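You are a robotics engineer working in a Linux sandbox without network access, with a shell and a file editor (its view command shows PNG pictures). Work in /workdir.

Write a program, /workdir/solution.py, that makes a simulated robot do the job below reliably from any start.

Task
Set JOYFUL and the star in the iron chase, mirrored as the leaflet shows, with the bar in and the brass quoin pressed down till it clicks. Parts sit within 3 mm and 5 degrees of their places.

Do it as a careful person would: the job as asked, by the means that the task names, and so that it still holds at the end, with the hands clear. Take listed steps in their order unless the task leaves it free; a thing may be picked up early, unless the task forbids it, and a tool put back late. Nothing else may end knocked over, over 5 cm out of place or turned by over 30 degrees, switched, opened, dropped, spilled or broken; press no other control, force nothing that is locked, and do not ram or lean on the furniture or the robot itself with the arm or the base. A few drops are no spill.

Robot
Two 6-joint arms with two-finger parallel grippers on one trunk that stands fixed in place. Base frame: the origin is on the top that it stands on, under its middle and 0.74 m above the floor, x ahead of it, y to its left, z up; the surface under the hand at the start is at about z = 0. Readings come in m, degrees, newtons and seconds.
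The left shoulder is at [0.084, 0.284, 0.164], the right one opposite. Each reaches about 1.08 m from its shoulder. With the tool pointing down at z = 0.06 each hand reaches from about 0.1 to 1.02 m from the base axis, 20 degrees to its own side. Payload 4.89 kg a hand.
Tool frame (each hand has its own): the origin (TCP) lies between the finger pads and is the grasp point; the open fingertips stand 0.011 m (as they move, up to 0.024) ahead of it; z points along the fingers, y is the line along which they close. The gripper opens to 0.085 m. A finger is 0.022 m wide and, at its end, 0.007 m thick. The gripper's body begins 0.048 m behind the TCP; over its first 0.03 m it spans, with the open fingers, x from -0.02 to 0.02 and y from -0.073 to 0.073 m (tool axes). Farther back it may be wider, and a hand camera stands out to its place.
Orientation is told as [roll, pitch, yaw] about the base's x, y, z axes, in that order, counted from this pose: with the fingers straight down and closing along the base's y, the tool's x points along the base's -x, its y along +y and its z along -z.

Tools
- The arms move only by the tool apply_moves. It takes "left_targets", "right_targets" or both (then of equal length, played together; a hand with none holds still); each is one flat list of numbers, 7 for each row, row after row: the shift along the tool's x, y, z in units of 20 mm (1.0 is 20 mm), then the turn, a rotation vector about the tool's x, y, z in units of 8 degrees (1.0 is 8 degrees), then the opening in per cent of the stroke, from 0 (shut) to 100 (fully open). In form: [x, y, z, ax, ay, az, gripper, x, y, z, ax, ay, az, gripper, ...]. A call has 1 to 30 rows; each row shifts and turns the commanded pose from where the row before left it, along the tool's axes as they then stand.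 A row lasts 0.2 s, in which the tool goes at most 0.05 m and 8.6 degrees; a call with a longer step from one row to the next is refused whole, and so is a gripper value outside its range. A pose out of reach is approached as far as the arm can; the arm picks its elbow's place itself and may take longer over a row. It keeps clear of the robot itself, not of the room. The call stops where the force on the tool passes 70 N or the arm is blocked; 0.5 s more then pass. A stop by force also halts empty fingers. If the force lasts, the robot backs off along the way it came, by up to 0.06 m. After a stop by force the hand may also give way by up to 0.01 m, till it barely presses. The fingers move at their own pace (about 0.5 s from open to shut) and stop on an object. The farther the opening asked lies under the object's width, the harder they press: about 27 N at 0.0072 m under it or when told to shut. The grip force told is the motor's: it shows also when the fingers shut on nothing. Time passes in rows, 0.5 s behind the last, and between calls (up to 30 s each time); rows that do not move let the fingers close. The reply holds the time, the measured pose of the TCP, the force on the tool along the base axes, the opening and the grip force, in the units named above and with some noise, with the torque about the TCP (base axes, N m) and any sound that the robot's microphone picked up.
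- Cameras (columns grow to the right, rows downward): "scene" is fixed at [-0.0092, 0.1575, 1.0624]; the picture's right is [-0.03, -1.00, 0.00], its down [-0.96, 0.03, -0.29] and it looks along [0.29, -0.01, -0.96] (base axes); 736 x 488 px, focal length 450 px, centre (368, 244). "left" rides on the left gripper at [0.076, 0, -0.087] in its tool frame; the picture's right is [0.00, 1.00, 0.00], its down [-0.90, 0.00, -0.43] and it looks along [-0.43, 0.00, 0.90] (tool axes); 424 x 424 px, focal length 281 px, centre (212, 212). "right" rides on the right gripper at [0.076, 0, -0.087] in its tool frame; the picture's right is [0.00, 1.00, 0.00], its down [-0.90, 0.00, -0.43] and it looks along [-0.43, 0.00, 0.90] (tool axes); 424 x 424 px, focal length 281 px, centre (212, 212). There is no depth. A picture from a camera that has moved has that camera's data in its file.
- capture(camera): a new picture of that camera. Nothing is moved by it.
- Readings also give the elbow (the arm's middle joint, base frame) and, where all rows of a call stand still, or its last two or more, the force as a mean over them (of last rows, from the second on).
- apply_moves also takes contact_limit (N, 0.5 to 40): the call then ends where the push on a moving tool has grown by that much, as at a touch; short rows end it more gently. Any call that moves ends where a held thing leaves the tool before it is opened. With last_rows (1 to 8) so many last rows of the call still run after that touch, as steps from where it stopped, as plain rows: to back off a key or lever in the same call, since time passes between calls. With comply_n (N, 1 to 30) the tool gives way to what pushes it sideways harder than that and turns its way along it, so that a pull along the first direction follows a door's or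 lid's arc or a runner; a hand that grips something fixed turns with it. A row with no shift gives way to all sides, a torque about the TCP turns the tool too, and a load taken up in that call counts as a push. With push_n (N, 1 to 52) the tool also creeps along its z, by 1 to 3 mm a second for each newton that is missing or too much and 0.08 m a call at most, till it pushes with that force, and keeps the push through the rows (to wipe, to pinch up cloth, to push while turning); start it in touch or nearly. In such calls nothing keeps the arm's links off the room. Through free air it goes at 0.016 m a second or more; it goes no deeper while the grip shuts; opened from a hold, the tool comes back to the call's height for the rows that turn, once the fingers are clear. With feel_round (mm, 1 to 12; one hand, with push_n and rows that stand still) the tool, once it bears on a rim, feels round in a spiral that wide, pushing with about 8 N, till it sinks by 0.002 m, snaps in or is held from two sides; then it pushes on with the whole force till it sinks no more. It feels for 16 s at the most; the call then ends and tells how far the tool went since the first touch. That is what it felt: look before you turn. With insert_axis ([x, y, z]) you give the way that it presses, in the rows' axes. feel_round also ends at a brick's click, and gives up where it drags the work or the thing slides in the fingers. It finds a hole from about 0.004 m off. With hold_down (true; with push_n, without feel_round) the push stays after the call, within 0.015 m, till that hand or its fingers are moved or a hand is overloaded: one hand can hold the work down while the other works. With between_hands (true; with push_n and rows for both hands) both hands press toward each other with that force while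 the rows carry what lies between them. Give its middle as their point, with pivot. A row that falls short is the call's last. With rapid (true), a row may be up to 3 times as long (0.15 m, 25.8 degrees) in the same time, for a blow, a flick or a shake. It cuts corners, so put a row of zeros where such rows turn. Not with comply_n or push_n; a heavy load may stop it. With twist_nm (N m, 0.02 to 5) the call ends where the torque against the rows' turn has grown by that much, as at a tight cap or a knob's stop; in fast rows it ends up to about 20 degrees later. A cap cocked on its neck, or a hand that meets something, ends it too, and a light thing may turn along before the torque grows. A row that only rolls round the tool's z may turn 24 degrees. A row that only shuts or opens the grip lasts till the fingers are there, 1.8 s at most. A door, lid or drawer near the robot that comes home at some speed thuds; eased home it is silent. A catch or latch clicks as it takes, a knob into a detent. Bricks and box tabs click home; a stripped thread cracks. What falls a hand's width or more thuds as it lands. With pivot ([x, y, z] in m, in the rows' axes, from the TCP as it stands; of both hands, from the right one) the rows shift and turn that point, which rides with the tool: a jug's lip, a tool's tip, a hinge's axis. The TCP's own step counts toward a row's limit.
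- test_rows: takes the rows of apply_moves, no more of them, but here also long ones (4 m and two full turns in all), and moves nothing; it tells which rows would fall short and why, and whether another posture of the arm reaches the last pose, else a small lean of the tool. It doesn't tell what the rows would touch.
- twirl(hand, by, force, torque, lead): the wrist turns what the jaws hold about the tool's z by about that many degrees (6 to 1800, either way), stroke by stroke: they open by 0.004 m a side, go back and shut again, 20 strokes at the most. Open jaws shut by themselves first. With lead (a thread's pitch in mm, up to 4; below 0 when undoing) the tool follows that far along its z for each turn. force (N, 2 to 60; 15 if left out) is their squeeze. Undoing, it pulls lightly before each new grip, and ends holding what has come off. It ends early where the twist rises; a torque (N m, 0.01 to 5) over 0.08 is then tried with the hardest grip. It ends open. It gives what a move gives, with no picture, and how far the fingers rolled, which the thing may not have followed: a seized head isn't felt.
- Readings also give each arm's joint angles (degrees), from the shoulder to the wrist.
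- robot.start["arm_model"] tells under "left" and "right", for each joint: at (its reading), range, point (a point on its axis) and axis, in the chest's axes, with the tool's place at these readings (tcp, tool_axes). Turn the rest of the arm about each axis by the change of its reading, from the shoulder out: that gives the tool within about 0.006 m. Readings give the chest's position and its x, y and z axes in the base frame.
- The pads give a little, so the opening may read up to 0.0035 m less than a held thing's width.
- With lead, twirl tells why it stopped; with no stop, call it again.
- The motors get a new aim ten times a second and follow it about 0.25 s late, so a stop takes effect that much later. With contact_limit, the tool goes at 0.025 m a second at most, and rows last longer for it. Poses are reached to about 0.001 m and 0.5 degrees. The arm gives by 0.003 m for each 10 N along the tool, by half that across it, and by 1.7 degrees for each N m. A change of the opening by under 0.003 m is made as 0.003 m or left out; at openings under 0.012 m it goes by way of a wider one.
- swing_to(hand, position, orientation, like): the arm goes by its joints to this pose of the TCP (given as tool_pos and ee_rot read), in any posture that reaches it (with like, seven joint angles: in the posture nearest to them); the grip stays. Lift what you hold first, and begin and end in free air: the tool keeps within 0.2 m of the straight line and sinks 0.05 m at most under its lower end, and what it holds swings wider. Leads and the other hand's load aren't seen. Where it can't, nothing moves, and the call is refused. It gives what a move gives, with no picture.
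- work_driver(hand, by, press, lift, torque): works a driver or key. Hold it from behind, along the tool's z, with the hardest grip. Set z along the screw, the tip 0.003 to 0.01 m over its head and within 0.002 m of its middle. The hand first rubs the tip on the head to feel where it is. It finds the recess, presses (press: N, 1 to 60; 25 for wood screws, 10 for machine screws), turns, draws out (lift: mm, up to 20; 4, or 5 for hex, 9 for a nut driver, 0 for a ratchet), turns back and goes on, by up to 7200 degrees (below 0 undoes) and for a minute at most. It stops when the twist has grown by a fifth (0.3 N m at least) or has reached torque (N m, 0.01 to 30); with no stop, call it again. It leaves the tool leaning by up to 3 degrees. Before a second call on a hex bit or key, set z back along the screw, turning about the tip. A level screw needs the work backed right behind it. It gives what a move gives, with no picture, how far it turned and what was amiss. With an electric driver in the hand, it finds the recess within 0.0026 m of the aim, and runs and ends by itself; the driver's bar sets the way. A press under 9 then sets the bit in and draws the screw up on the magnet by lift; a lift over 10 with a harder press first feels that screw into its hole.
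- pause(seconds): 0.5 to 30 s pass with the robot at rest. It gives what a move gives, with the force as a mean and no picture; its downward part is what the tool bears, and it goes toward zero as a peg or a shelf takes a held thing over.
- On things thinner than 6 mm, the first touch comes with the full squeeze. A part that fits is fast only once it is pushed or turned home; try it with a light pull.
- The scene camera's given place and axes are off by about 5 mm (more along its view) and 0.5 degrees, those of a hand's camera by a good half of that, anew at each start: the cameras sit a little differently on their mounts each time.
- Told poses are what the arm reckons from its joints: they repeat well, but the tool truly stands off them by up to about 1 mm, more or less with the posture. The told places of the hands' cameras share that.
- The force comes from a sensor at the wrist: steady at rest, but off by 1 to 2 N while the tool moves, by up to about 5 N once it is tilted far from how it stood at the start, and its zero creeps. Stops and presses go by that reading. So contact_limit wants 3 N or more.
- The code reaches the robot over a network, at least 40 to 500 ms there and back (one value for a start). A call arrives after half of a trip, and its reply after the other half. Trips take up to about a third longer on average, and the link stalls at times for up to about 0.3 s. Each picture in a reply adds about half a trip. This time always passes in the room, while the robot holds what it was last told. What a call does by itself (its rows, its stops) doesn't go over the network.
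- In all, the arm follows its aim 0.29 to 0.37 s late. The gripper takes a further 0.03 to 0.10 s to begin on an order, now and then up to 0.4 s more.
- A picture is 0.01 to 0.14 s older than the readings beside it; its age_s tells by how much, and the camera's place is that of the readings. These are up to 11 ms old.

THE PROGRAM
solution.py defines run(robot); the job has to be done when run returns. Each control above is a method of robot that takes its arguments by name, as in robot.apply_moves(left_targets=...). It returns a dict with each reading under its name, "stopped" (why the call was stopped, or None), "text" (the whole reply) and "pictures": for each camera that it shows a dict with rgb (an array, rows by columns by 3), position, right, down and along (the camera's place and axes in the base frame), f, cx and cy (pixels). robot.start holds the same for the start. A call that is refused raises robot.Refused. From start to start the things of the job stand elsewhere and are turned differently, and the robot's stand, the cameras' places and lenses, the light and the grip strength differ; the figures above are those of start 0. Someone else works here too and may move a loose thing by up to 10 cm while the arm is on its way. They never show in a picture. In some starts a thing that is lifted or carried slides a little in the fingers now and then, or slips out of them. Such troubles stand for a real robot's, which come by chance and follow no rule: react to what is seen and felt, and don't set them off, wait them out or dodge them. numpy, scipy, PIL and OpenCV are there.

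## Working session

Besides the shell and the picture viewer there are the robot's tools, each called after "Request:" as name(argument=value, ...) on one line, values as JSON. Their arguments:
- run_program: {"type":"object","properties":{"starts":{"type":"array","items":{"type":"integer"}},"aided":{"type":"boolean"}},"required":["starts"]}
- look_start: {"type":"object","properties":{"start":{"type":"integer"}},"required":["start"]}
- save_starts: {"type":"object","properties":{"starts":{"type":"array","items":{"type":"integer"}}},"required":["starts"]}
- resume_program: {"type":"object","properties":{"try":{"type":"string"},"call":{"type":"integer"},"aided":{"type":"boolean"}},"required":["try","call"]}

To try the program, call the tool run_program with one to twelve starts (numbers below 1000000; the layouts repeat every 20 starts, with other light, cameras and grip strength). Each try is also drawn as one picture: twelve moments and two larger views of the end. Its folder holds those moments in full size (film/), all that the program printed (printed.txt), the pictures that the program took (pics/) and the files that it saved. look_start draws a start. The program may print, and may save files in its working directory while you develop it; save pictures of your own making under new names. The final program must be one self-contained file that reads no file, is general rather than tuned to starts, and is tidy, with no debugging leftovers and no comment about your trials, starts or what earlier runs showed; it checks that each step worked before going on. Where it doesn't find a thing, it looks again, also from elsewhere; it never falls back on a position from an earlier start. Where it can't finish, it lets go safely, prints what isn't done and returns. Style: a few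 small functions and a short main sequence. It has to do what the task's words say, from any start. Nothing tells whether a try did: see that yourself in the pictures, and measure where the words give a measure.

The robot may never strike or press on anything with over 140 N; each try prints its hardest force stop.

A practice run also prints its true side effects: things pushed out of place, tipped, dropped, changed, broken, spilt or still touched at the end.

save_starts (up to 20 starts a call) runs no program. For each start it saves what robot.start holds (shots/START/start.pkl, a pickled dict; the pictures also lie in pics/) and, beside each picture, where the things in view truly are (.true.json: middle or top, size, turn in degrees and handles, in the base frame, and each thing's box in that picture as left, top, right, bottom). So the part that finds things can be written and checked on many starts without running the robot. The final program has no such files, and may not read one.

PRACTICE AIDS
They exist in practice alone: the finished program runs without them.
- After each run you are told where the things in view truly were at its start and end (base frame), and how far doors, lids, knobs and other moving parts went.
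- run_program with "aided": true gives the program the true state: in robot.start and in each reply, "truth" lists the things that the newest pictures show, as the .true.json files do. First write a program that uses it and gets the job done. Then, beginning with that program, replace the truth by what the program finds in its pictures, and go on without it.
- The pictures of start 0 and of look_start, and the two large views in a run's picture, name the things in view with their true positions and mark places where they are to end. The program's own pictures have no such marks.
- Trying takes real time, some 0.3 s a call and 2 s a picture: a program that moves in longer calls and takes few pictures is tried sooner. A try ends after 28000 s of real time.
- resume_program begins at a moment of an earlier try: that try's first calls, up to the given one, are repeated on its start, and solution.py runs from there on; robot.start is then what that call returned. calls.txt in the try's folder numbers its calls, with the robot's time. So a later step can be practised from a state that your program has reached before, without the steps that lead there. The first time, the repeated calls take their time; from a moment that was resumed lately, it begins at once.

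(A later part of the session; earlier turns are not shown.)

```bash
cd /workdir; cat dev/p7_work.py dev/p8_main.py
```

```text
# ---------------------------------------------------------------- the work

# Points across the table that are looked at in turn while the board is not in sight.
SCAN_POINTS = np.array([(300, 0, 0), (300, -250, 0), (300, 250, 0)])
# Where the tool stands over the chase, with yaw and pitch, while its camera is measured.
MOUNT_VIEWS = [((0, 45, 90), -90, 0), ((40, -20, 70), 0, 20), ((0, 45, 90), 0, 0),
               ((0, -45, 90), 90, 0), ((10, 0, 110), 45, 10), ((10, 0, 110), -45, 10)]


def note(*args):
    pass


class Worker:
    """Both arms at work on a scene. One of them moves while the other is parked."""

    def __init__(self, robot):
        self.robot, self.scene = robot, Scene()
        self.planner = Planner(self.scene)
        self.arms = [Arm(robot, side) for side in ('right', 'left')]
        self.held, self.hold, self.views, self.surveys = None, None, [], 0
        self.closed_up, self.locked, self.checked = set(), False, False

    @property
    def arm(self):
        return self.arms[0]

    # ------------------------------------------------------------ moving

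    def try_travel(self, goal):
        """Goes to a pose if there is a free way within reach."""
        gap = self.arm.gap if self.held else self.arm.opening
        way = self.planner.way(self.arm, self.arm.aim, goal, gap, self.held, self.hold)
        if way is None or not self.arm.reaches(way):
            note('no way', self.arm.side, goal[:3, 3], way is None)
            return False
        if not self.arm.play(way + [goal] * 2):
            raise Trouble(f'the {self.arm.side} arm was stopped: {self.arm.reply["stopped"]}')
        return True

    def travel(self, goal):
        if not self.try_travel(goal):
            raise Trouble(f'the {self.arm.side} arm finds no free way')

    def use(self, arm):
        if arm is not self.arm:
            self.travel(self.arm.parking)
            self.arms.reverse()

    # ------------------------------------------------------------ looking

    def look_down(self, point):
        """A view from high over this point of the table, or None where the arm cannot get there."""
        for back, height in ((0, 385), (40, 370), (90, 340)):
            tool = pointing((0, 0, 0), 0, 25)
            tool = shifted(tool, np.add(point, (-back, 0, height)) - (tool @ self.arm.mount)[:3, 3])
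            if self.planner.room(self.arm, tool, [OPEN]) > 3 and self.try_travel(tool):
                return self.arm.look()
        return None

    def find_workplace(self):
        """Raises both arms and finds board, leaflet and chase, scanning the table if need be."""
        scene, scan = self.scene, cycle(SCAN_POINTS)
        for arm in self.arms:
            if not (arm.move(raised(arm.aim, 400)) and arm.move(arm.parking)):
                raise Trouble(f'the {arm.side} arm cannot be raised')
        picture = self.robot.capture(camera='scene')['pictures']['scene']
        middle = mat_middle(View(picture, camera_pose(picture)))
        for arm, ahead in product(self.arms[:], (110, 100, 110, 80, 130, 60)):
            self.use(arm)
            view = self.look_down((next(scan) if middle is None else middle) + ahead * X)
            if view:
                if scene.find_board(view) and scene.find_leaflet(view) and scene.find_chase(view):
                    return
                middle = mat_middle(view)
        raise Trouble('board, leaflet and chase are not all to be seen')

    def measure_camera(self, arm):
        """Finds how the camera sits on a hand, by looking at the chase from several sides."""
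        self.use(arm)
        chase, views = self.scene.chase, []
        for at, yaw, pitch in MOUNT_VIEWS:
            if len(views) < 4 and self.try_travel(pointing(chase.pose[:3, 3] + at, yaw, pitch)):
                views.append(arm.look())
        mount, quality = fit_mount(views, chase, arm.mount) if len(views) > 2 else (None, 0)
        note('mount', arm.side, quality, chase.pose[:3, 3], heading(chase.pose))
        if quality < 0.6:
            self.scene.chase.pose = None
            raise Trouble(f'the {arm.side} camera could not be measured')
        arm.mount, arm.measured = mount, True
        chase.pose[2, 3] = BOARD[2] + PLATE

    def survey(self):
        """Looks over the whole board from above, with the other arm too if need be."""
        scene, views, self.views = self.scene, self.views, []
        scene.forget_loose()
        for arm in self.arms[:]:
            self.use(arm)
            arm.grip(OPEN)
            self.surveys += 1
            ahead = (110, 60, 10)[self.surveys % 3 - 1]
            points = scene.board.pose[:3, 3] + [(ahead, y * arm.outward, 0) for y in (170, 0, -170)]
            fresh = [view for view in map(self.look_down, points) if view]
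            fresh.sort(key=lambda view: abs(view.eye[1] - scene.board.pose[1, 3]))
            views = fresh + views
            if fresh:
                scene.review(fresh)
                scene.find_parts(views)
            if fresh and all(part.pose is not None for part in scene.loose()[:1]):
                return
        raise Trouble('not all that is needed next is to be seen')

    def measure(self, chase=True):
        """Measures in one picture how the part sits in the fingers, and where the chase is."""
        view, part, scene = self.arm.look(), self.held, self.scene
        part.pose = self.held_pose()
        if chase and not scene.follow_chase([view]):
            raise Trouble('the chase is not where it was')
        fit = fit_in_hand(view, part, scene.hiding())
        note('in hand', part.name, 'fit %.2f' % fit, 'moved', (between(self.arm.tool, part.pose) - self.hold)[:3, 3], turn_of(between(self.arm.tool, part.pose) @ np.linalg.inv(self.hold)))
        if fit < 0.4:
            raise Trouble(f'{part.name} cannot be made out in the fingers')
        self.hold = between(self.arm.tool, part.pose)

    # ------------------------------------------------------------ handling

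    def held_pose(self):
        """Where the held part is, provided that it is still between the fingers."""
        if self.arm.gap < breadth(self.held, self.hold) - 6:
            raise Trouble(f'{self.held.name} has slipped out of the fingers')
        return self.arm.tool @ self.hold

    def tool_for(self, frame):
        return frame @ np.linalg.inv(self.hold)

    def plan(self, part, goals, loose=False):
        """The best transfer of a part to one of the goals that an arm really can make, or None."""
        for arm in self.arms[:]:
            for _, transfer in zip(range(4), self.planner.transfers(arm, part, goals, loose)):
                self.use(arm)
                hold, width, _ = transfer.grasp
                tool, end = (frame @ np.linalg.inv(hold) for frame in (part.pose, transfer.goal))
                there = self.planner.way(arm, arm.aim, backed(tool, APPROACH), transfer.opening)
                over = there and self.planner.way(arm, shifted(tool, HOVER * Z),
                                                  shifted(end, HOVER * Z), width, part, hold)
                if over and arm.reaches(there + [tool] * 3 + over + [end]):
                    return transfer
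                note('plan rejected', arm.side, tool[:3, 3], there is None, over is None)
        return None

    def pick(self, part, transfer):
        """Lifts a part, unless a look from near by shows that the grip has to be planned anew."""
        arm, (hold, width, _) = self.arm, transfer.grasp
        arm.grip(transfer.opening)
        self.travel(backed(part.pose @ np.linalg.inv(hold), APPROACH))
        self.views = [arm.look()]
        before = part.pose
        if not self.scene.confirm(self.views, part):
            raise Trouble(f'{part.name} does not lie where it was seen')
        if part.seat is not None or differ(before, part.pose, 6, 8):
            return False
        self.views, tool = [], part.pose @ np.linalg.inv(hold)
        self.closed_up.discard(part.name)
        note('pick', part.name, 'rolls', rolls_needed(part, part.pose), arm.side, 'hold', hold[:3, 3], 'lean %.0f' % angle(tool[:3, 2], -Z), 'open %.0f' % transfer.opening, 'moved', (part.pose - before)[:3, 3], turn_of(between(before, part.pose)))
        if not (arm.move(backed(tool, 22), 8, 1) and arm.steer(tool, 3, contact_limit=6)):
            raise Trouble(f'the fingers touched something beside {part.name}')
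        arm.grip(0)
        note('gap', arm.gap, width)
        self.held, self.hold = part, squared(between(arm.tool, part.pose))
        if not breadth(part, self.hold) - 4 < arm.gap < width + 1.5:
            self.let_go(transfer.opening)
            raise Trouble(f'the fingers did not close on {part.name}')
        if not arm.move(shifted(arm.aim, HOVER * Z), 8):
            raise Trouble(f'{part.name} did not come up')
        return True

    def let_go(self, opening):
        """Opens the fingers and draws them back."""
        self.held.pose, self.held, self.hold = self.arm.tool @ self.hold, None, None
        self.arm.grip(opening)
        self.arm.move(backed(self.arm.aim, APPROACH), 8, 2)

    def lay(self, part, goal):
        """Puts the held part down on a free spot."""
        self.travel(self.tool_for(shifted(goal, HOVER * Z)))
        self.measure(chase=False)
        self.arm.steer(self.tool_for(shifted(goal, 5 * Z)), contact_limit=5)
        self.arm.steer(self.tool_for(shifted(goal, -1.5 * Z)), 1, contact_limit=4)
        self.let_go(self.arm.gap + 12)
        part.pose = goal

    def entry(self, target, height, wanted, beside=0):
        """The pose at a height over a target in the chase that leaves the held part most room.

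        Room beyond the wanted counts no more; that to other parts counts as larger by `beside`.
        """
        part, scene = self.held, self.scene
        fingers = place(np.linalg.inv(self.hold), hand_skin(round(self.arm.gap))[0])
        points = place(shifted(target, height * Z), np.r_[part.skin, fingers])
        points = place(scene.chase.pose, points[points[:, 2] < BODY + 4])
        others = [other for other in scene.parts if other.seat is not None]

        def badness(shift):
            at = points + rotate(scene.chase.pose, shift)
            room = np.minimum(distance_to([scene.chase], at), distance_to(others, at) + beside)
            return np.log(np.mean(np.exp(-3 * np.minimum(room, wanted)))) + 0.02 * shift @ shift

        best = np.zeros(3)
        for step in (1.5, 0.5, 0.15):
            best = min(best + step * np.array(list(product(range(-2, 3), range(-2, 3), [0]))), key=badness)
        return shifted(target, best + height * Z)

    def in_chase(self):
        """Pose of the held part in the frame of the chase."""
        return between(self.scene.chase.pose, self.held_pose())

    def steer_part(self, frame, step=2, **options):
        """Brings the held part to a pose in the chase. Tells whether nothing was in its way."""
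        before = self.arm.force[2]
        free = self.arm.steer(self.tool_for(self.scene.chase.pose @ frame), step, **options)
        now = self.in_chase()
        note('  steer', frame[:3, 3], 'err', (now - frame)[:3, 3], turn_of(between(frame, now)), 'F', self.arm.force)
        return free and self.arm.force[2] - before < 4

    def align(self, frame, within):
        """Brings the foot of the held part over a pose, by tilting where a whole mm is too much."""
        self.steer_part(frame)
        foot = -self.held.half[2] * Z
        for _ in range(5):
            miss = place(self.in_chase(), foot) - place(frame, foot)
            if (np.abs(miss[:2]) <= within).all():
                break
            miss = rotate(self.scene.chase.pose, miss * (np.abs(miss) > (*within, 99)))
            whole = np.round(miss) * (np.abs(miss) > 0.6)
            tilt = np.cross(Z, np.sign(miss) * (np.abs(miss) > 0.2)) / 2 * (not whole.any())
            self.arm.move(nudged(self.arm.aim, np.r_[-whole, tilt], np.eye(3)), rest=1)
            note('  align', place(self.in_chase(), foot) - place(frame, foot), whole, tilt, 'F', self.arm.force)

    def sink(self, height, step=1.5):
        """Lowers the held part straight down to a height in the chase, unless it meets something."""
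        before, drop = self.arm.force[2], self.in_chase()[2, 3] - height
        self.arm.move(shifted(self.arm.aim, -drop * Z), step, 1, contact_limit=6)
        note('  sink', '%.1f' % height, self.in_chase()[:3, 3], 'F', self.arm.force)
        return self.in_chase()[2, 3] < height + 1.5 and self.arm.force[2] - before < 6

    def enter(self, target):
        """Lowers the held part, by sight, first beside the other parts and then within the walls."""
        name, floor = self.held.name, target[2, 3]
        within = {'quoin': (0.6, 0.3), 'bar': (0.7, 0.45)}.get(name, (0.7, 0.7))
        self.measure()
        self.align(shifted(self.entry(target, 14, 3.5), (HOVER - 5 - 14) * Z), (1, 1))
        if not self.sink(floor + 16, 2):
            return False
        for aside in (0 * X, 0.6 * Y, -0.6 * Y, 0.7 * X, -0.7 * X, 1.2 * Y, -1.2 * Y):
            self.measure()
            self.align(shifted(self.entry(target, 4, 2, beside=name in TYPE), aside + 10 * Z), within)
            if self.sink(floor + 6, 1) and self.sink(floor + 3):
                return True
        return False

    def insert(self, target):
        """Takes the held part to its place in the chase and lets it go there."""
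        part, arm = self.held, self.arm
        self.travel(self.tool_for(self.scene.chase.pose @ shifted(target, HOVER * Z)))
        if not (self.enter(target) or self.enter(target)):
            raise Trouble(f'{part.name} does not go into its place')
        if part.name in TYPE:
            self.steer_part(shifted(target, 2.5 * Z), 1)
        self.sink(target[2, 3] - 0.5, 0.8)
        self.let_go(arm.gap + (6 if part.name == 'bar' else 10))
        if part.name != 'bar':
            return self.inspect(part)
        part.pose = self.scene.chase.pose @ place_in_chase(part)
        self.close_up(part)

    def inspect(self, part):
        views = [self.arm.look()]
        if not (self.scene.follow_chase(views) and self.scene.check_seat(views, part)):
            self.views = views
            raise Trouble(f'{part.name} does not sit in its place')

    def advance(self, part):
        """Moves a part into the chase, or else to where it can be gripped better."""
        rolls = rolls_needed(part, part.pose)
        if rolls == 0:
            turns = [turn for turn in alike(part) if (part.pose @ turn)[2, 2] > 0]
            part.pose = part.pose @ turns[0]
            targets = [release_in_chase(part) @ turn for turn in alike(part) if turn[2, 2] > 0]
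            transfer = self.plan(part, [self.scene.chase.pose @ target for target in targets])
            if transfer:
                target = between(self.scene.chase.pose, transfer.goal)
                return self.pick(part, transfer) and self.insert(target)
        for left, loose in [(rolls - 1, False), (rolls, False), (rolls, True)][rolls == 0:]:
            goals = [goal for goal in self.planner.rests(part, left)
                     if left < rolls or np.linalg.norm((goal - part.pose)[:3, 3]) > 25]
            transfer = self.plan(part, goals, loose)
            if transfer:
                return self.pick(part, transfer) and self.lay(part, transfer.goal)
        raise Trouble(f'there is no way to grip {part.name}')

    def stand_over(self, frames, gap):
        """Brings an empty hand over the first of these tool poses that has room. Gives that pose."""
        for arm, frame in product(self.arms[:], frames):
            tool = self.scene.chase.pose @ frame
            if self.planner.room(arm, tool, [gap]) > 0.5:
                self.use(arm)
                arm.grip(gap)
                if self.try_travel(backed(tool, HOVER)):
                    return frame
        raise Trouble('no hand can get to the chase')

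    def in_the_way(self, part):
        """The set parts that have to be pushed up to the far wall before this one has room."""
        *blocks, bar, quoin = self.scene.parts
        ahead = [bar] if part is quoin else [
            block for block in blocks if part is bar and (block.seat - place_in_chase(block))[0, 3] < -0.9]
        return [other for other in ahead if other.name not in self.closed_up]

    def close_up(self, part):
        """Squeezes a block, or bar and row, against the far wall."""
        self.closed_up.add(part.name)
        x, y, _ = place_in_chase(part)[:3, 3]
        near, far = x - part.half[0], INNER_X + WALL
        gap = far - near + 22
        frame = self.stand_over([pointing(((near + far) / 2, y + aside, 9.5 + tip_ahead(gap)), yaw)
                                 for aside in (0, 8, -8, 50, -50, 65, -65) for yaw in (90, -90)
                                 if abs(aside) < part.half[1]], gap)
        arm, scene = self.arm, self.scene
        if not scene.follow_chase([arm.look()]):
            raise Trouble('the chase is not where it was')
        arm.steer(backed(scene.chase.pose @ frame, 18))
        if not arm.steer(scene.chase.pose @ frame, 2, contact_limit=6):
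            raise Trouble(f'the fingers do not get down beside {part.name}')
        for closer in (10, 17, 26):
            arm.grip(gap - closer)
        note('squeeze', part.name, arm.gap, arm.force, arm.reply[arm.side + '_grip_force'])
        squeezed = arm.gap
        arm.grip(gap - 10)
        arm.move(backed(arm.aim, APPROACH), 6, 2)
        if squeezed > far - near + 2.5:
            raise Trouble(f'{part.name} does not close up')
        part.seat = None
        self.inspect(part)

    def press(self, quoin):
        """Presses on the quoin with shut fingers until it clicks."""
        top = place_in_chase(quoin)[:3, 3] + (0, 0, quoin.half[2] + tip_ahead(0))
        frame = self.stand_over([pointing(top + 5 * Z, yaw) for yaw in (0, 180, 90, -90)], 0)
        arm, tool = self.arm, self.scene.chase.pose @ frame
        arm.steer(tool, 3, contact_limit=6)
        for force in (20, 35, 50):
            if not arm.clicked and arm.tool[2, 3] < tool[2, 3] + 2:
                arm.play([arm.aim] * 8, push_n=force)
                note('press', force, arm.tool[2, 3] - tip_ahead(0), arm.force, arm.clicked, arm.reply['stopped'])
        arm.aim = arm.tool
        arm.move(backed(arm.aim, APPROACH), 6)
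        self.locked = any(arm.clicked for arm in self.arms)
        if not self.locked:
            quoin.seat = None
            raise Trouble('the quoin does not click')

    def recover(self):
        """Gets the hand empty and clear after a trouble, and forgets where the loose parts lie."""
        arm = self.arm
        arm.play([arm.aim])
        if self.held and arm.gap > 8:
            self.put_aside(self.held)
        self.held = self.hold = None
        self.closed_up.discard('bar')
        arm.move(raised(arm.aim, 120), 10)
        self.scene.forget_loose()

    def put_aside(self, part):
        """Puts the held part on a free spot, or where that fails on what is under it."""
        arm, rolls = self.arm, rolls_needed(part, self.arm.tool @ self.hold)
        arm.move(raised(arm.aim, 90), 8)
        goals = sorted(self.planner.rests(part, rolls), key=lambda goal: np.linalg.norm(
            turn_of(between(arm.tool @ self.hold, goal))))
        for goal in goals[:9]:
            tool = self.tool_for(goal)
            if self.planner.room(arm, tool, [arm.gap], part) > 0 and self.try_travel(shifted(tool, HOVER * Z)):
                break
        arm.move(shifted(arm.aim, -(arm.tool @ self.hold)[2, 3] * Z), 1.5, contact_limit=6)
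        self.let_go(arm.gap + 10)

    def withdraw(self):
        """Leaves both hands open and clear of the work."""
        self.recover()
        self.arm.grip(OPEN)
        self.try_travel(self.arm.parking)

    def next_step(self):
        """Does what is due next."""
        scene, loose = self.scene, self.scene.loose()
        unmeasured = [arm for arm in self.arms if not arm.measured]
        if scene.chase.pose is None:
            self.find_workplace()
        elif unmeasured:
            self.measure_camera(unmeasured[-1])
        elif self.locked:
            self.checked = True
            self.survey()
        elif not loose:
            self.press(scene.parts[-1])
        elif loose[0].pose is None:
            self.survey()
        elif self.in_the_way(loose[0]):
            self.close_up(self.in_the_way(loose[0])[0])
        else:
            self.advance(loose[0])
        self.planner.setbacks *= len(scene.loose()) >= len(loose)


# ---------------------------------------------------------------- the main sequence

MOST_STEPS, MOST_SETBACKS = 120, 8


def attempt(step):
    """Tells whether a step went through."""
    try:
        step()
    except Exception as trouble:
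        print(f'Setback: {trouble}.')
        note('TROUBLE', trouble, '' if isinstance(trouble, Trouble) else __import__('traceback').format_exc())
        return False
    return True


def run(robot):
    worker = Worker(robot)
    for _ in range(MOST_STEPS):
        if worker.checked or worker.planner.setbacks > MOST_SETBACKS:
            break
        if not attempt(worker.next_step):
            worker.planner.setbacks += 1
            attempt(worker.recover)
    attempt(worker.withdraw)
    undone = [f'{part.name} is not set' for part in worker.scene.loose()]
    undone += [] if worker.locked else ['the quoin is not pressed home']
    print('Not done: ' + ', '.join(undone) if undone else 'Done: all is set and the quoin is home.')
```

```bash
cd /workdir; cat dev/p4_find.py
```

```text
# ---------------------------------------------------------------- finding things

COLOURS = {
    'mat': lambda red, blue: (red < -0.13) & (blue < -0.05) & (blue > red - 0.1),
    'ink': lambda red, blue: (red + blue > 0.3) & (red > 0.3),
    'paper': lambda red, blue: (abs(red) < 0.12) & (blue > -0.14),
    'wood': lambda red, blue: (red > -0.03) & (red + blue < 0.1) & (blue < -0.08) & (blue > -1),
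    'brown': lambda red, blue: (red > 0.15) & (abs(red + blue - 0.17) < 0.3),
    'brass': lambda red, blue: (red > -0.25) & (red < 0.07 - 0.3 * blue) & (blue < 0.04),
}
# How far off a first guess may be, in mm and degrees, for a tilted and for a flat part.
TILTED, FLAT = (8, 8, 4, 6, 6, 8), (8, 8, 0.05, 0.05, 0.05, 8)


def coloured(view, name):
    return COLOURS[name](view.red, view.blue)


def blobs(mask, least):
    """The pixels of each patch of the mask, largest first."""
    count, labels = cv2.connectedComponents(mask.astype(np.uint8))
    sizes = np.bincount(labels.ravel())
    return [np.argwhere(labels == i)[:, ::-1] for i in np.argsort(-sizes) if i and sizes[i] >= least]


def mat_points(view):
    """Points of the largest green patch in a view, and of those that fit on one mat with it."""
    mask = cv2.morphologyEx(coloured(view, 'mat').astype(np.uint8), cv2.MORPH_OPEN, np.ones((3, 3)))
    points = np.zeros((0, 3))
    for pixels in blobs(mask, 150):
        patch = view.onto(pixels, BOARD[2])
        if 50 < patch[:, 0].mean() < 700 and abs(patch[:, 1].mean()) < 600:
            joined = np.r_[points, patch]
            size = np.sort(cv2.minAreaRect(np.float32(joined[:, :2]))[1])
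            if not len(points) or (size < np.multiply(BOARD[:2], 1.06)).all():
                points = joined
    return points


def mat_middle(view):
    """The middle of what shows of the mat, or None."""
    points = mat_points(view)
    return np.percentile(points, [2, 98], axis=0).mean(0) if len(points) else None


def rectangles(view, size, height, middle, allowed, count=4):
    """Poses of the likeliest level rectangles of this size and height, by their four edges."""
    scale, found = (view.eye[2] - height) / view.focal * 1.2, []
    cells = int(min(800 / scale, 480))
    half = np.round(np.array(size) / 2 / scale).astype(int)
    square = np.float32([(0, 0), (cells, 0), (cells, cells), (0, cells)])
    layers = np.dstack([view.tone, allowed.astype(np.float32)])
    for yaw in np.arange(0, 180, min(7.5, 200 * scale / max(size))):
        plan = pose((*middle[:2], height), yaw * Z) @ pose((-cells * scale / 2, -cells * scale / 2, 0))
        world = place(plan, square @ np.eye(2, 3) * scale)
        local = (world - view.eye) @ view.pose[:3, :3]
        pixels = local[:, :2] / local[:, 2:] * view.focal + view.centre
        flat = cv2.warpPerspective(layers, cv2.getPerspectiveTransform(np.float32(pixels), square),
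                                   (cells, cells))
        slopes = [np.sqrt(cv2.transform(cv2.Sobel(flat, -1, 1 - i, i) ** 2, np.array([[1., 1, 1, 0]])))
                  for i in (0, 1)]
        score = flat[..., 3].copy()
        for i in (0, 1):
            firm = np.maximum(slopes[i] - 1.5 * slopes[1 - i], 0)
            firm = cv2.dilate(firm / (firm + 0.6), np.ones((3, 3)))
            firm = cv2.blur(firm, (1, 2 * half[1] - 1) if i == 0 else (2 * half[0] - 1, 1))
            score *= np.roll(firm, half[i], 1 - i) * np.roll(firm, -half[i], 1 - i)
        for _ in range(count):
            _, best, _, cell = cv2.minMaxLoc(score)
            found.append((best, plan @ pose((cell[0] * scale, cell[1] * scale, 0))))
            cv2.circle(score, cell, int(half.min()) + 3, 0, -1)
    kept = []
    for _, frame in sorted(found, key=lambda item: -item[0]):
        if all(np.linalg.norm(frame[:3, 3] - other[:3, 3]) > 8 for other in kept):
            kept.append(frame)
    return kept[:count]


def mark_match(view, part, frames):
    """How well the marks on a part's top agree with the picture, for each of these poses."""
    signal = view.red + view.blue if part.colour == 'wood' else -view.tone[..., 1]
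    values = sample(signal, view.project(place(frames, part.top)))
    return unit(values - values.mean(-1, keepdims=True)) @ part.marks


def facing(view, frames):
    """How squarely the tops of things at these poses face the camera."""
    return np.sum(unit(view.eye - frames[..., :3, 3]) * frames[..., :3, 2], -1)


def likeness(views, part):
    """From 0 to 1, how well the colour and the marks in the pictures suit a part at its pose.

    The marks are judged from near by where that is possible.
    """
    points = place(part.pose, np.r_[box_skin([-part.half * 0.7, part.half * 0.7], 6), part.top[::3]])
    colour, ink, near_marks, far_marks = 0, 0, [], []
    for view in views:
        pixels = view.project(points[view.shows(points, [view.hand])])
        if len(pixels) > len(points) / 3:
            red, blue = sample(view.red, pixels), sample(view.blue, pixels)
            inked = COLOURS['ink'](red, blue) & (part.colour == 'wood')
            colour = max(colour, 1.25 * np.mean(COLOURS[part.colour](red, blue) | inked))
            ink = max(ink, inked.mean())
            if part.marks is not None and facing(view, part.pose) > 0.25:
                match = mark_match(view, part, part.pose) / (0.85 if part.colour == 'wood' else 0.5)
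                if np.linalg.norm(view.eye - part.pose[:3, 3]) < 260:
                    near_marks.append(match)
                else:
                    far_marks.append(max(match, 0.9 * (part.colour == 'brass')))
    marks = near_marks or far_marks
    unseen = 1 if part.marks is None else 0.8 * max(0, 1 - 3 * ink)
    return min(colour, 1) * (np.clip(max(marks), 0.3, 1) if marks else unseen)


def is_flat(frame):
    return np.abs(frame[2, :3]).max() > 0.9995


def laid(view, part, bed, turns, point, pixel):
    """Poses of a part, turned as given and lying on a bed, with this point of it at a pixel."""
    frames = bed @ turns
    offsets = rotate(frames, [point])[:, 0]
    heights = bed[2, 3] - place(turns, corners(part.boxes[0]))[..., 2].min(-1) + offsets[:, 2]
    frames[:, :3, 3] = view.onto(np.tile(pixel, (len(turns), 1)), heights) - offsets
    return frames


class Scene:
    """What is known of the things on the table. A pose of None means that the thing is lost."""

    def __init__(self):
        self.parts, self.chase = make_parts(), make_chase()
        x, y, z = np.divide(BOARD, 2)
        self.board = Thing('board', [[(-x, -y, -2 * z), (x, y, 0)]])
        self.leaflet = Thing('leaflet', [[(-2, -215, -20), (150, 215, 300)]])
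        self.table = Thing('table', STAND_BOXES, at=np.eye(4))
        self.bare_mat = None

    def solids(self, but=None):
        things = [self.table, self.board, self.leaflet, self.chase, *self.parts]
        return [thing for thing in things if thing.pose is not None and thing is not but]

    def hiding(self):
        return [thing for thing in (self.chase, *self.parts) if thing.pose is not None]

    def loose(self):
        """The parts that are still to be set, in their order."""
        return [part for part in self.parts if part.seat is None]

    def forget_loose(self):
        for part in self.loose():
            part.pose = None

    def level(self, points):
        """Height of the top of whatever is known to lie under these points."""
        height = np.zeros(np.shape(points)[:-1])
        for thing in [self.board] + self.hiding():
            inverse = np.linalg.inv(thing.pose)
            feet = place(inverse, points * (1, 1, 0))
            for box in thing.boxes:
                ends = [(corner - feet) / (inverse[:3, 2] + 1e-9) for corner in box]
                enter, leave = np.minimum(*ends).max(-1), np.maximum(*ends).min(-1)
                height = np.maximum(height, leave * (leave > enter))
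        return height

    def clearance(self, points, but=None):
        """How far each point is from the nearest known thing."""
        return distance_to(self.solids(but), points)

    def open_ground(self, view, but=()):
        """Mask of the pixels in which a lost part may show."""
        pixels = np.dstack(np.indices(view.red.shape)[::-1])
        spots = place(np.linalg.inv(self.board.pose), view.onto(pixels, 15))
        near = (np.abs(spots[..., 0]) < 260) & (np.abs(spots[..., 1]) < 420)
        known = [part for part in self.parts if part.pose is not None and part not in but]
        return near & ~view.cover([view.hand], 1) & ~view.cover(known) & ~self.on_leaflet(view, pixels)

    def on_leaflet(self, view, pixels):
        if self.leaflet.pose is None:
            return np.zeros(pixels.shape[:2], bool)
        spots = place(np.linalg.inv(self.leaflet.pose), view.onto(pixels, 25))
        return (spots[..., 0] > -10) & (np.abs(spots[..., 1]) < 215 + spots[..., 0])

    def find_board(self, view):
        points = mat_points(view)
        if not len(points):
            return False
        centre, size, yaw = cv2.minAreaRect(np.float32(points[:, :2]))
        yaw = (yaw + 90 * (size[0] > size[1]) + 90) % 180 - 90
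        whole = np.allclose(sorted(size), BOARD[:2], rtol=0.06)
        if whole:
            self.board.pose, self.bare_mat = pose((*centre, BOARD[2]), yaw * Z), points
        return whole

    def find_leaflet(self, view):
        """Fits a line to where the table gives way to the paper, beyond the board."""
        x, y = np.meshgrid(np.arange(100, 330.), np.arange(-420, 421, 4.))
        points = place(self.board.pose, np.dstack([x, y, np.full_like(x, -BOARD[2])]))
        paper = coloured(view, 'paper') & ~view.cover([view.hand], 2) & (view.tone[..., 1] > 4.2)
        pixels = view.project(points)
        paper = (sample(paper.astype(np.float32), pixels) > 0.5) & view.frames(pixels)
        paper = cv2.morphologyEx(paper.astype(np.uint8), cv2.MORPH_OPEN, np.ones((2, 3))) > 0
        foot = points[np.arange(len(x)), paper.argmax(1)][paper.any(1)]
        lines = [(foot[:, 0] + foot[:, 1] * np.tan(np.radians(yaw)), yaw)
                 for yaw in np.arange(-25, 25, 0.5)]
        votes = [(abs(xs - x0) < 3, x0, yaw) for xs, yaw in lines for x0 in xs[::3]]
        if not votes:
            return False
        on_line, x0, yaw = max(votes, key=lambda vote: vote[0].sum())
        line = pose((x0, 0, 0), yaw * Z)
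        along = place(np.linalg.inv(line), foot[on_line])[:, 1]
        self.leaflet.pose = line @ pose((0, (along.min() + along.max()) / 2, 0), 26 * Y)
        self.leaflet.boxes[0] = [(-2, -425 + np.ptp(along) / 2, -20), (150, 425 - np.ptp(along) / 2, 300)]
        return np.ptp(along) > 200

    def find_chase(self, view):
        pixels = np.dstack(np.indices(view.red.shape)[::-1])
        spots = place(np.linalg.inv(self.board.pose), view.onto(pixels, 20))
        allowed = (np.abs(spots[..., :2]) < np.add(BOARD[:2], 100) / 2).all(-1)
        top, tried = BOARD[2] + PLATE + WALL_TOP, []
        for size in ((2 * INNER_X, 2 * INNER_Y), (2 * (INNER_X + WALL), 2 * (INNER_Y + WALL))):
            for frame, half_turn in product(
                    rectangles(view, size, top, self.board.pose[:3, 3], allowed, 2), (0, 180)):
                self.chase.pose = frame @ pose(-WALL_TOP * Z, half_turn * Z)
                fit, count = track(self.chase, [view], (6, 6, 4, 0.01, 0.01, 3), radii=(6, 4, 3, 2, 1.5))
                tried.append((fit * (count > 60), self.chase.pose))
        fit, frame = max(tried, key=lambda item: item[0])
        self.chase.pose = self.on_board(frame, view) if fit > 0.45 else None
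        return fit > 0.45

    def on_board(self, frame, view):
        """The pose of the chase, slid along the line of sight to where it stands on the board."""
        return pose(view.onto(view.project(frame[:3, 3]), BOARD[2] + PLATE), heading(frame) * Z)

    def beds(self, middle, size):
        """Tilts and heights at which something of this size may lie around a level pose."""
        grid = box_skin([np.r_[-size / 2, 0], np.r_[size / 2, 0]], 4)
        levels = self.level(place(middle, grid))
        flat = [pose(levels.max() * Z), pose(levels.min() * Z)]
        if np.ptp(levels) < 1:
            return flat[:1]
        slope = rotate(middle, np.linalg.lstsq(grid, levels - levels.mean(), rcond=None)[0])
        steepness = np.clip(np.degrees(np.arctan(np.linalg.norm(slope))), 3, 35)
        return flat + [pose((levels.min() + levels.max()) / 2 * Z, unit(np.cross(slope, Z)) * tilt)
                       for tilt in (steepness, 22)]

    def settle(self, views, part, frame):
        """Fits a lying part from this guess on. Gives how sure that is, the part and its pose."""
        part.pose, spread, hiding = frame, FLAT if is_flat(frame) else TILTED, self.hiding()
        views = views[:1] + [view for view in views[1:]
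                             if view.shows(frame[None, :3, 3], [view.hand])[0]]
        track(part, views[:1], spread, hiding, radii=(5, 3, 2))
        fit, count = track(part, views, spread, hiding, radii=(3, 2, 1.5))
        odds = (1 if spread is FLAT else 0.93) * (1 if frame[2, 2] > -0.7 else 0.85)
        score = fit * likeness(views, part) * min(1, count / 25) * odds
        fits, part.pose = [(score, part, part.pose)], None
        if spread is TILTED and score > 0.3:
            fits.append(self.settle(views, part, self.flattened(part, fits[0][2])))
        return max(fits, key=lambda fit: fit[0])

    def flattened(self, part, frame):
        """A tilted pose of a part, laid flat on what is under its middle."""
        axis = np.abs(frame[2, :3]).argmax()
        up = frame[:3, axis] * np.sign(frame[2, axis])
        drop = frame[2, 3] - self.level(frame[None, :3, 3])[0] - part.half[axis]
        return nudged(frame, np.r_[-drop * Z, unit(np.cross(up, Z)) * angle(up, Z)], np.eye(3))

    def by_glyph(self, views, blocks):
        """Fits for the patches of red in the first view."""
        view, yaws = views[0], pose(turn=np.arange(0, 360, 10)[:, None] * Z)
        least = 50 * (view.focal / view.eye[2]) ** 2
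        for pixels in blobs(coloured(view, 'ink') & self.open_ground(view), least)[:12]:
            guesses, pixel = [], pixels.mean(0)
            beds = self.beds(pose(view.onto(pixel, 30)), np.array([40, 40]))
            for block, bed, stance in product(blocks, beds, pose(turn=UPRIGHT + ON_A_SIDE)):
                middle = np.average(block.top, 0, block.marks - block.marks.min())
                frames = laid(view, block, bed, yaws @ stance, middle, pixel)
                scores = mark_match(view, block, frames) * (facing(view, frames) > 0.25)
                peaks = (scores > np.roll(scores, 1)) & (scores >= np.roll(scores, -1))
                guesses += [(scores[i] + 0.05 * stance[2, 2], block, frames[i])
                            for i in np.flatnonzero(peaks)]
            guesses.sort(key=lambda guess: -guess[0])
            for score, block, frame in guesses[:3 + 4 * len(beds)]:
                if score > max(0.5, guesses[0][0] - 0.2):
                    yield self.settle(views, block, frame)

    def by_outline(self, views, part, rolls):
        """Fits for rectangles in the first view that match the part, rolled in one of these ways."""
        view = views[0]
        allowed = self.open_ground(view) & coloured(view, part.colour)
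        allowed = cv2.morphologyEx(allowed.astype(np.uint8), cv2.MORPH_CLOSE, np.ones((5, 5)))
        for stance in pose(turn=rolls):
            size = np.abs(stance[:3, :3]) @ part.size
            for frame in rectangles(view, size[:2], size[2] + 6, view.onto(view.centre, 0), allowed):
                turns = pose(turn=np.add((0, 180), heading(frame))[:, None] * Z) @ stance
                for bed in self.beds(frame, size[:2] + 4):
                    for guess in laid(view, part, bed, turns[:1 + (part.colour == 'wood')],
                                      stance[2, :3] * size[2] / 2, view.project(frame[:3, 3])):
                        yield self.settle(views, part, guess)

    def by_place(self, views, bar):
        """Fits for the bar in the chase, where the row beside it outshines its outline."""
        for back in (0, 4, 8):
            fit = self.settle(views, bar, self.chase.pose @ shifted(place_in_chase(bar), -back * X))
            if in_place(bar, between(self.chase.pose, fit[2])):
                yield fit

    def accept(self, fits, least):
        """Gives each lost part the pose that fits best, unless something else is there."""
        for score, part, frame in sorted(fits, key=lambda fit: -fit[0]):
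            core = place(frame, box_skin([4 - part.half, part.half - 4], 8))
            if score > least and part.pose is None and self.clearance(core).min() > 0:
                part.pose, seat = frame, between(self.chase.pose, frame)
                part.seat = seat if in_place(part, seat) else None
                note('found', part.name, '%.2f' % score, frame[:3, 3].round(), '%.0f/%.0f' % (heading(frame), angle(frame[:3, 2], Z)), part.seat is not None)

    def find_parts(self, views):
        """Looks for lost parts that show their face, and for the one due next in any stance."""
        orders = [views[i:] + views[:i] for i in range(len(views))]
        for part in self.loose()[:1]:
            if part.name == 'bar':
                self.accept(self.by_place(views, part), 0.4)
        for least, order in product((0.7, 0.5), orders):
            lost = [part for part in self.parts if part.pose is None]
            if any(part.colour == 'wood' for part in lost):
                self.accept(self.by_glyph(order, [p for p in lost if p.colour == 'wood']), least)
            for part in lost:
                if part.colour != 'wood':
                    turns = UPRIGHT + [90 * Y] * (part.name == 'bar')
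                    self.accept(self.by_outline(order, part, turns), least)
        for part in self.loose()[:1]:
            if part.pose is None:
                self.accept([fit for order in orders
                             for fit in self.by_outline(order, part, ON_A_SIDE + FACE_DOWN)], 0.35)

    def confirm(self, views, part):
        """Refines the pose of a lying part from near by. Tells whether it is there at all."""
        self.accept([self.settle(views, part, part.pose)], 0.4)
        return part.pose is not None

    def follow_chase(self, views):
        """Refines the pose of the chase, and then the seats of the parts that are set in it."""
        before, hiding = self.chase.pose, self.hiding()
        riders = [part for part in self.parts if part.seat is not None]
        fit, count = track(self.chase, views, (1.5, 1.5, 0.01, 0.01, 0.01, 1), hiding,
                           radii=(6, 4, 3, 2, 1.5), riders=riders)
        note('chase fit %.2f' % fit, count, self.chase.pose[:3, 3], '%.2f' % heading(self.chase.pose), 'moved', (self.chase.pose - before)[:3, 3])
        found = fit > 0.35 and count > 30
        for part in riders if found else ():
            fit, count = track(part, views, (0.2, 0.2, 0.01, 0.01, 0.01, 0.2), hiding, radii=(2, 1.5))
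            if fit > 0.5 and count > 25:
                part.seat = between(self.chase.pose, part.pose)
            part.pose = self.chase.pose @ part.seat
        return found

    def check_seat(self, views, part):
        """Tells whether a part lies flat in its place in the chase, and notes just where."""
        if part.seat is None:
            turns = between(self.chase.pose @ alike(part), part.pose)
            turn = alike(part)[np.linalg.norm(turn_of(turns), axis=1).argmin()]
            part.pose = self.chase.pose @ place_in_chase(part) @ turn
        hiding = self.hiding()
        proud = 1.5 if part.name == 'quoin' else 0.01
        fit, count = track(part, views, (2, 2, proud, 0.01, 0.01, 2), hiding, radii=(4, 3, 2, 1.5))
        seat, score = between(self.chase.pose, part.pose), fit * likeness(views, part)
        free_fit, _ = track(part, views, (2, 2, 2, 4, 4, 2), hiding)
        note('SEAT', part.name, 'fit %.2f score %.2f' % (fit, score), count, (seat - place_in_chase(part))[:3, 3], 'free %.2f' % free_fit, (between(self.chase.pose, part.pose) - place_in_chase(part))[:3, 3], '%.1f' % angle(part.pose[:3, 2], Z))
        good = score > 0.4 and count > 15 and fit > free_fit - 0.25 and in_place(part, seat)
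        part.seat, part.pose = (seat, self.chase.pose @ seat) if good else (None, None)
        return good

    def review(self, views):
        """Finds board and chase again, and forgets the parts that are no longer set in it."""
        self.find_board(views[0])
        before = self.chase.pose
        if not self.follow_chase(views) and not self.find_chase(views[0]):
            self.chase.pose = before
        for part in self.parts:
            part.pose = None if part.seat is None else self.chase.pose @ part.seat
        for part in self.parts:
            if part.seat is not None:
                self.check_seat(views, part)
```

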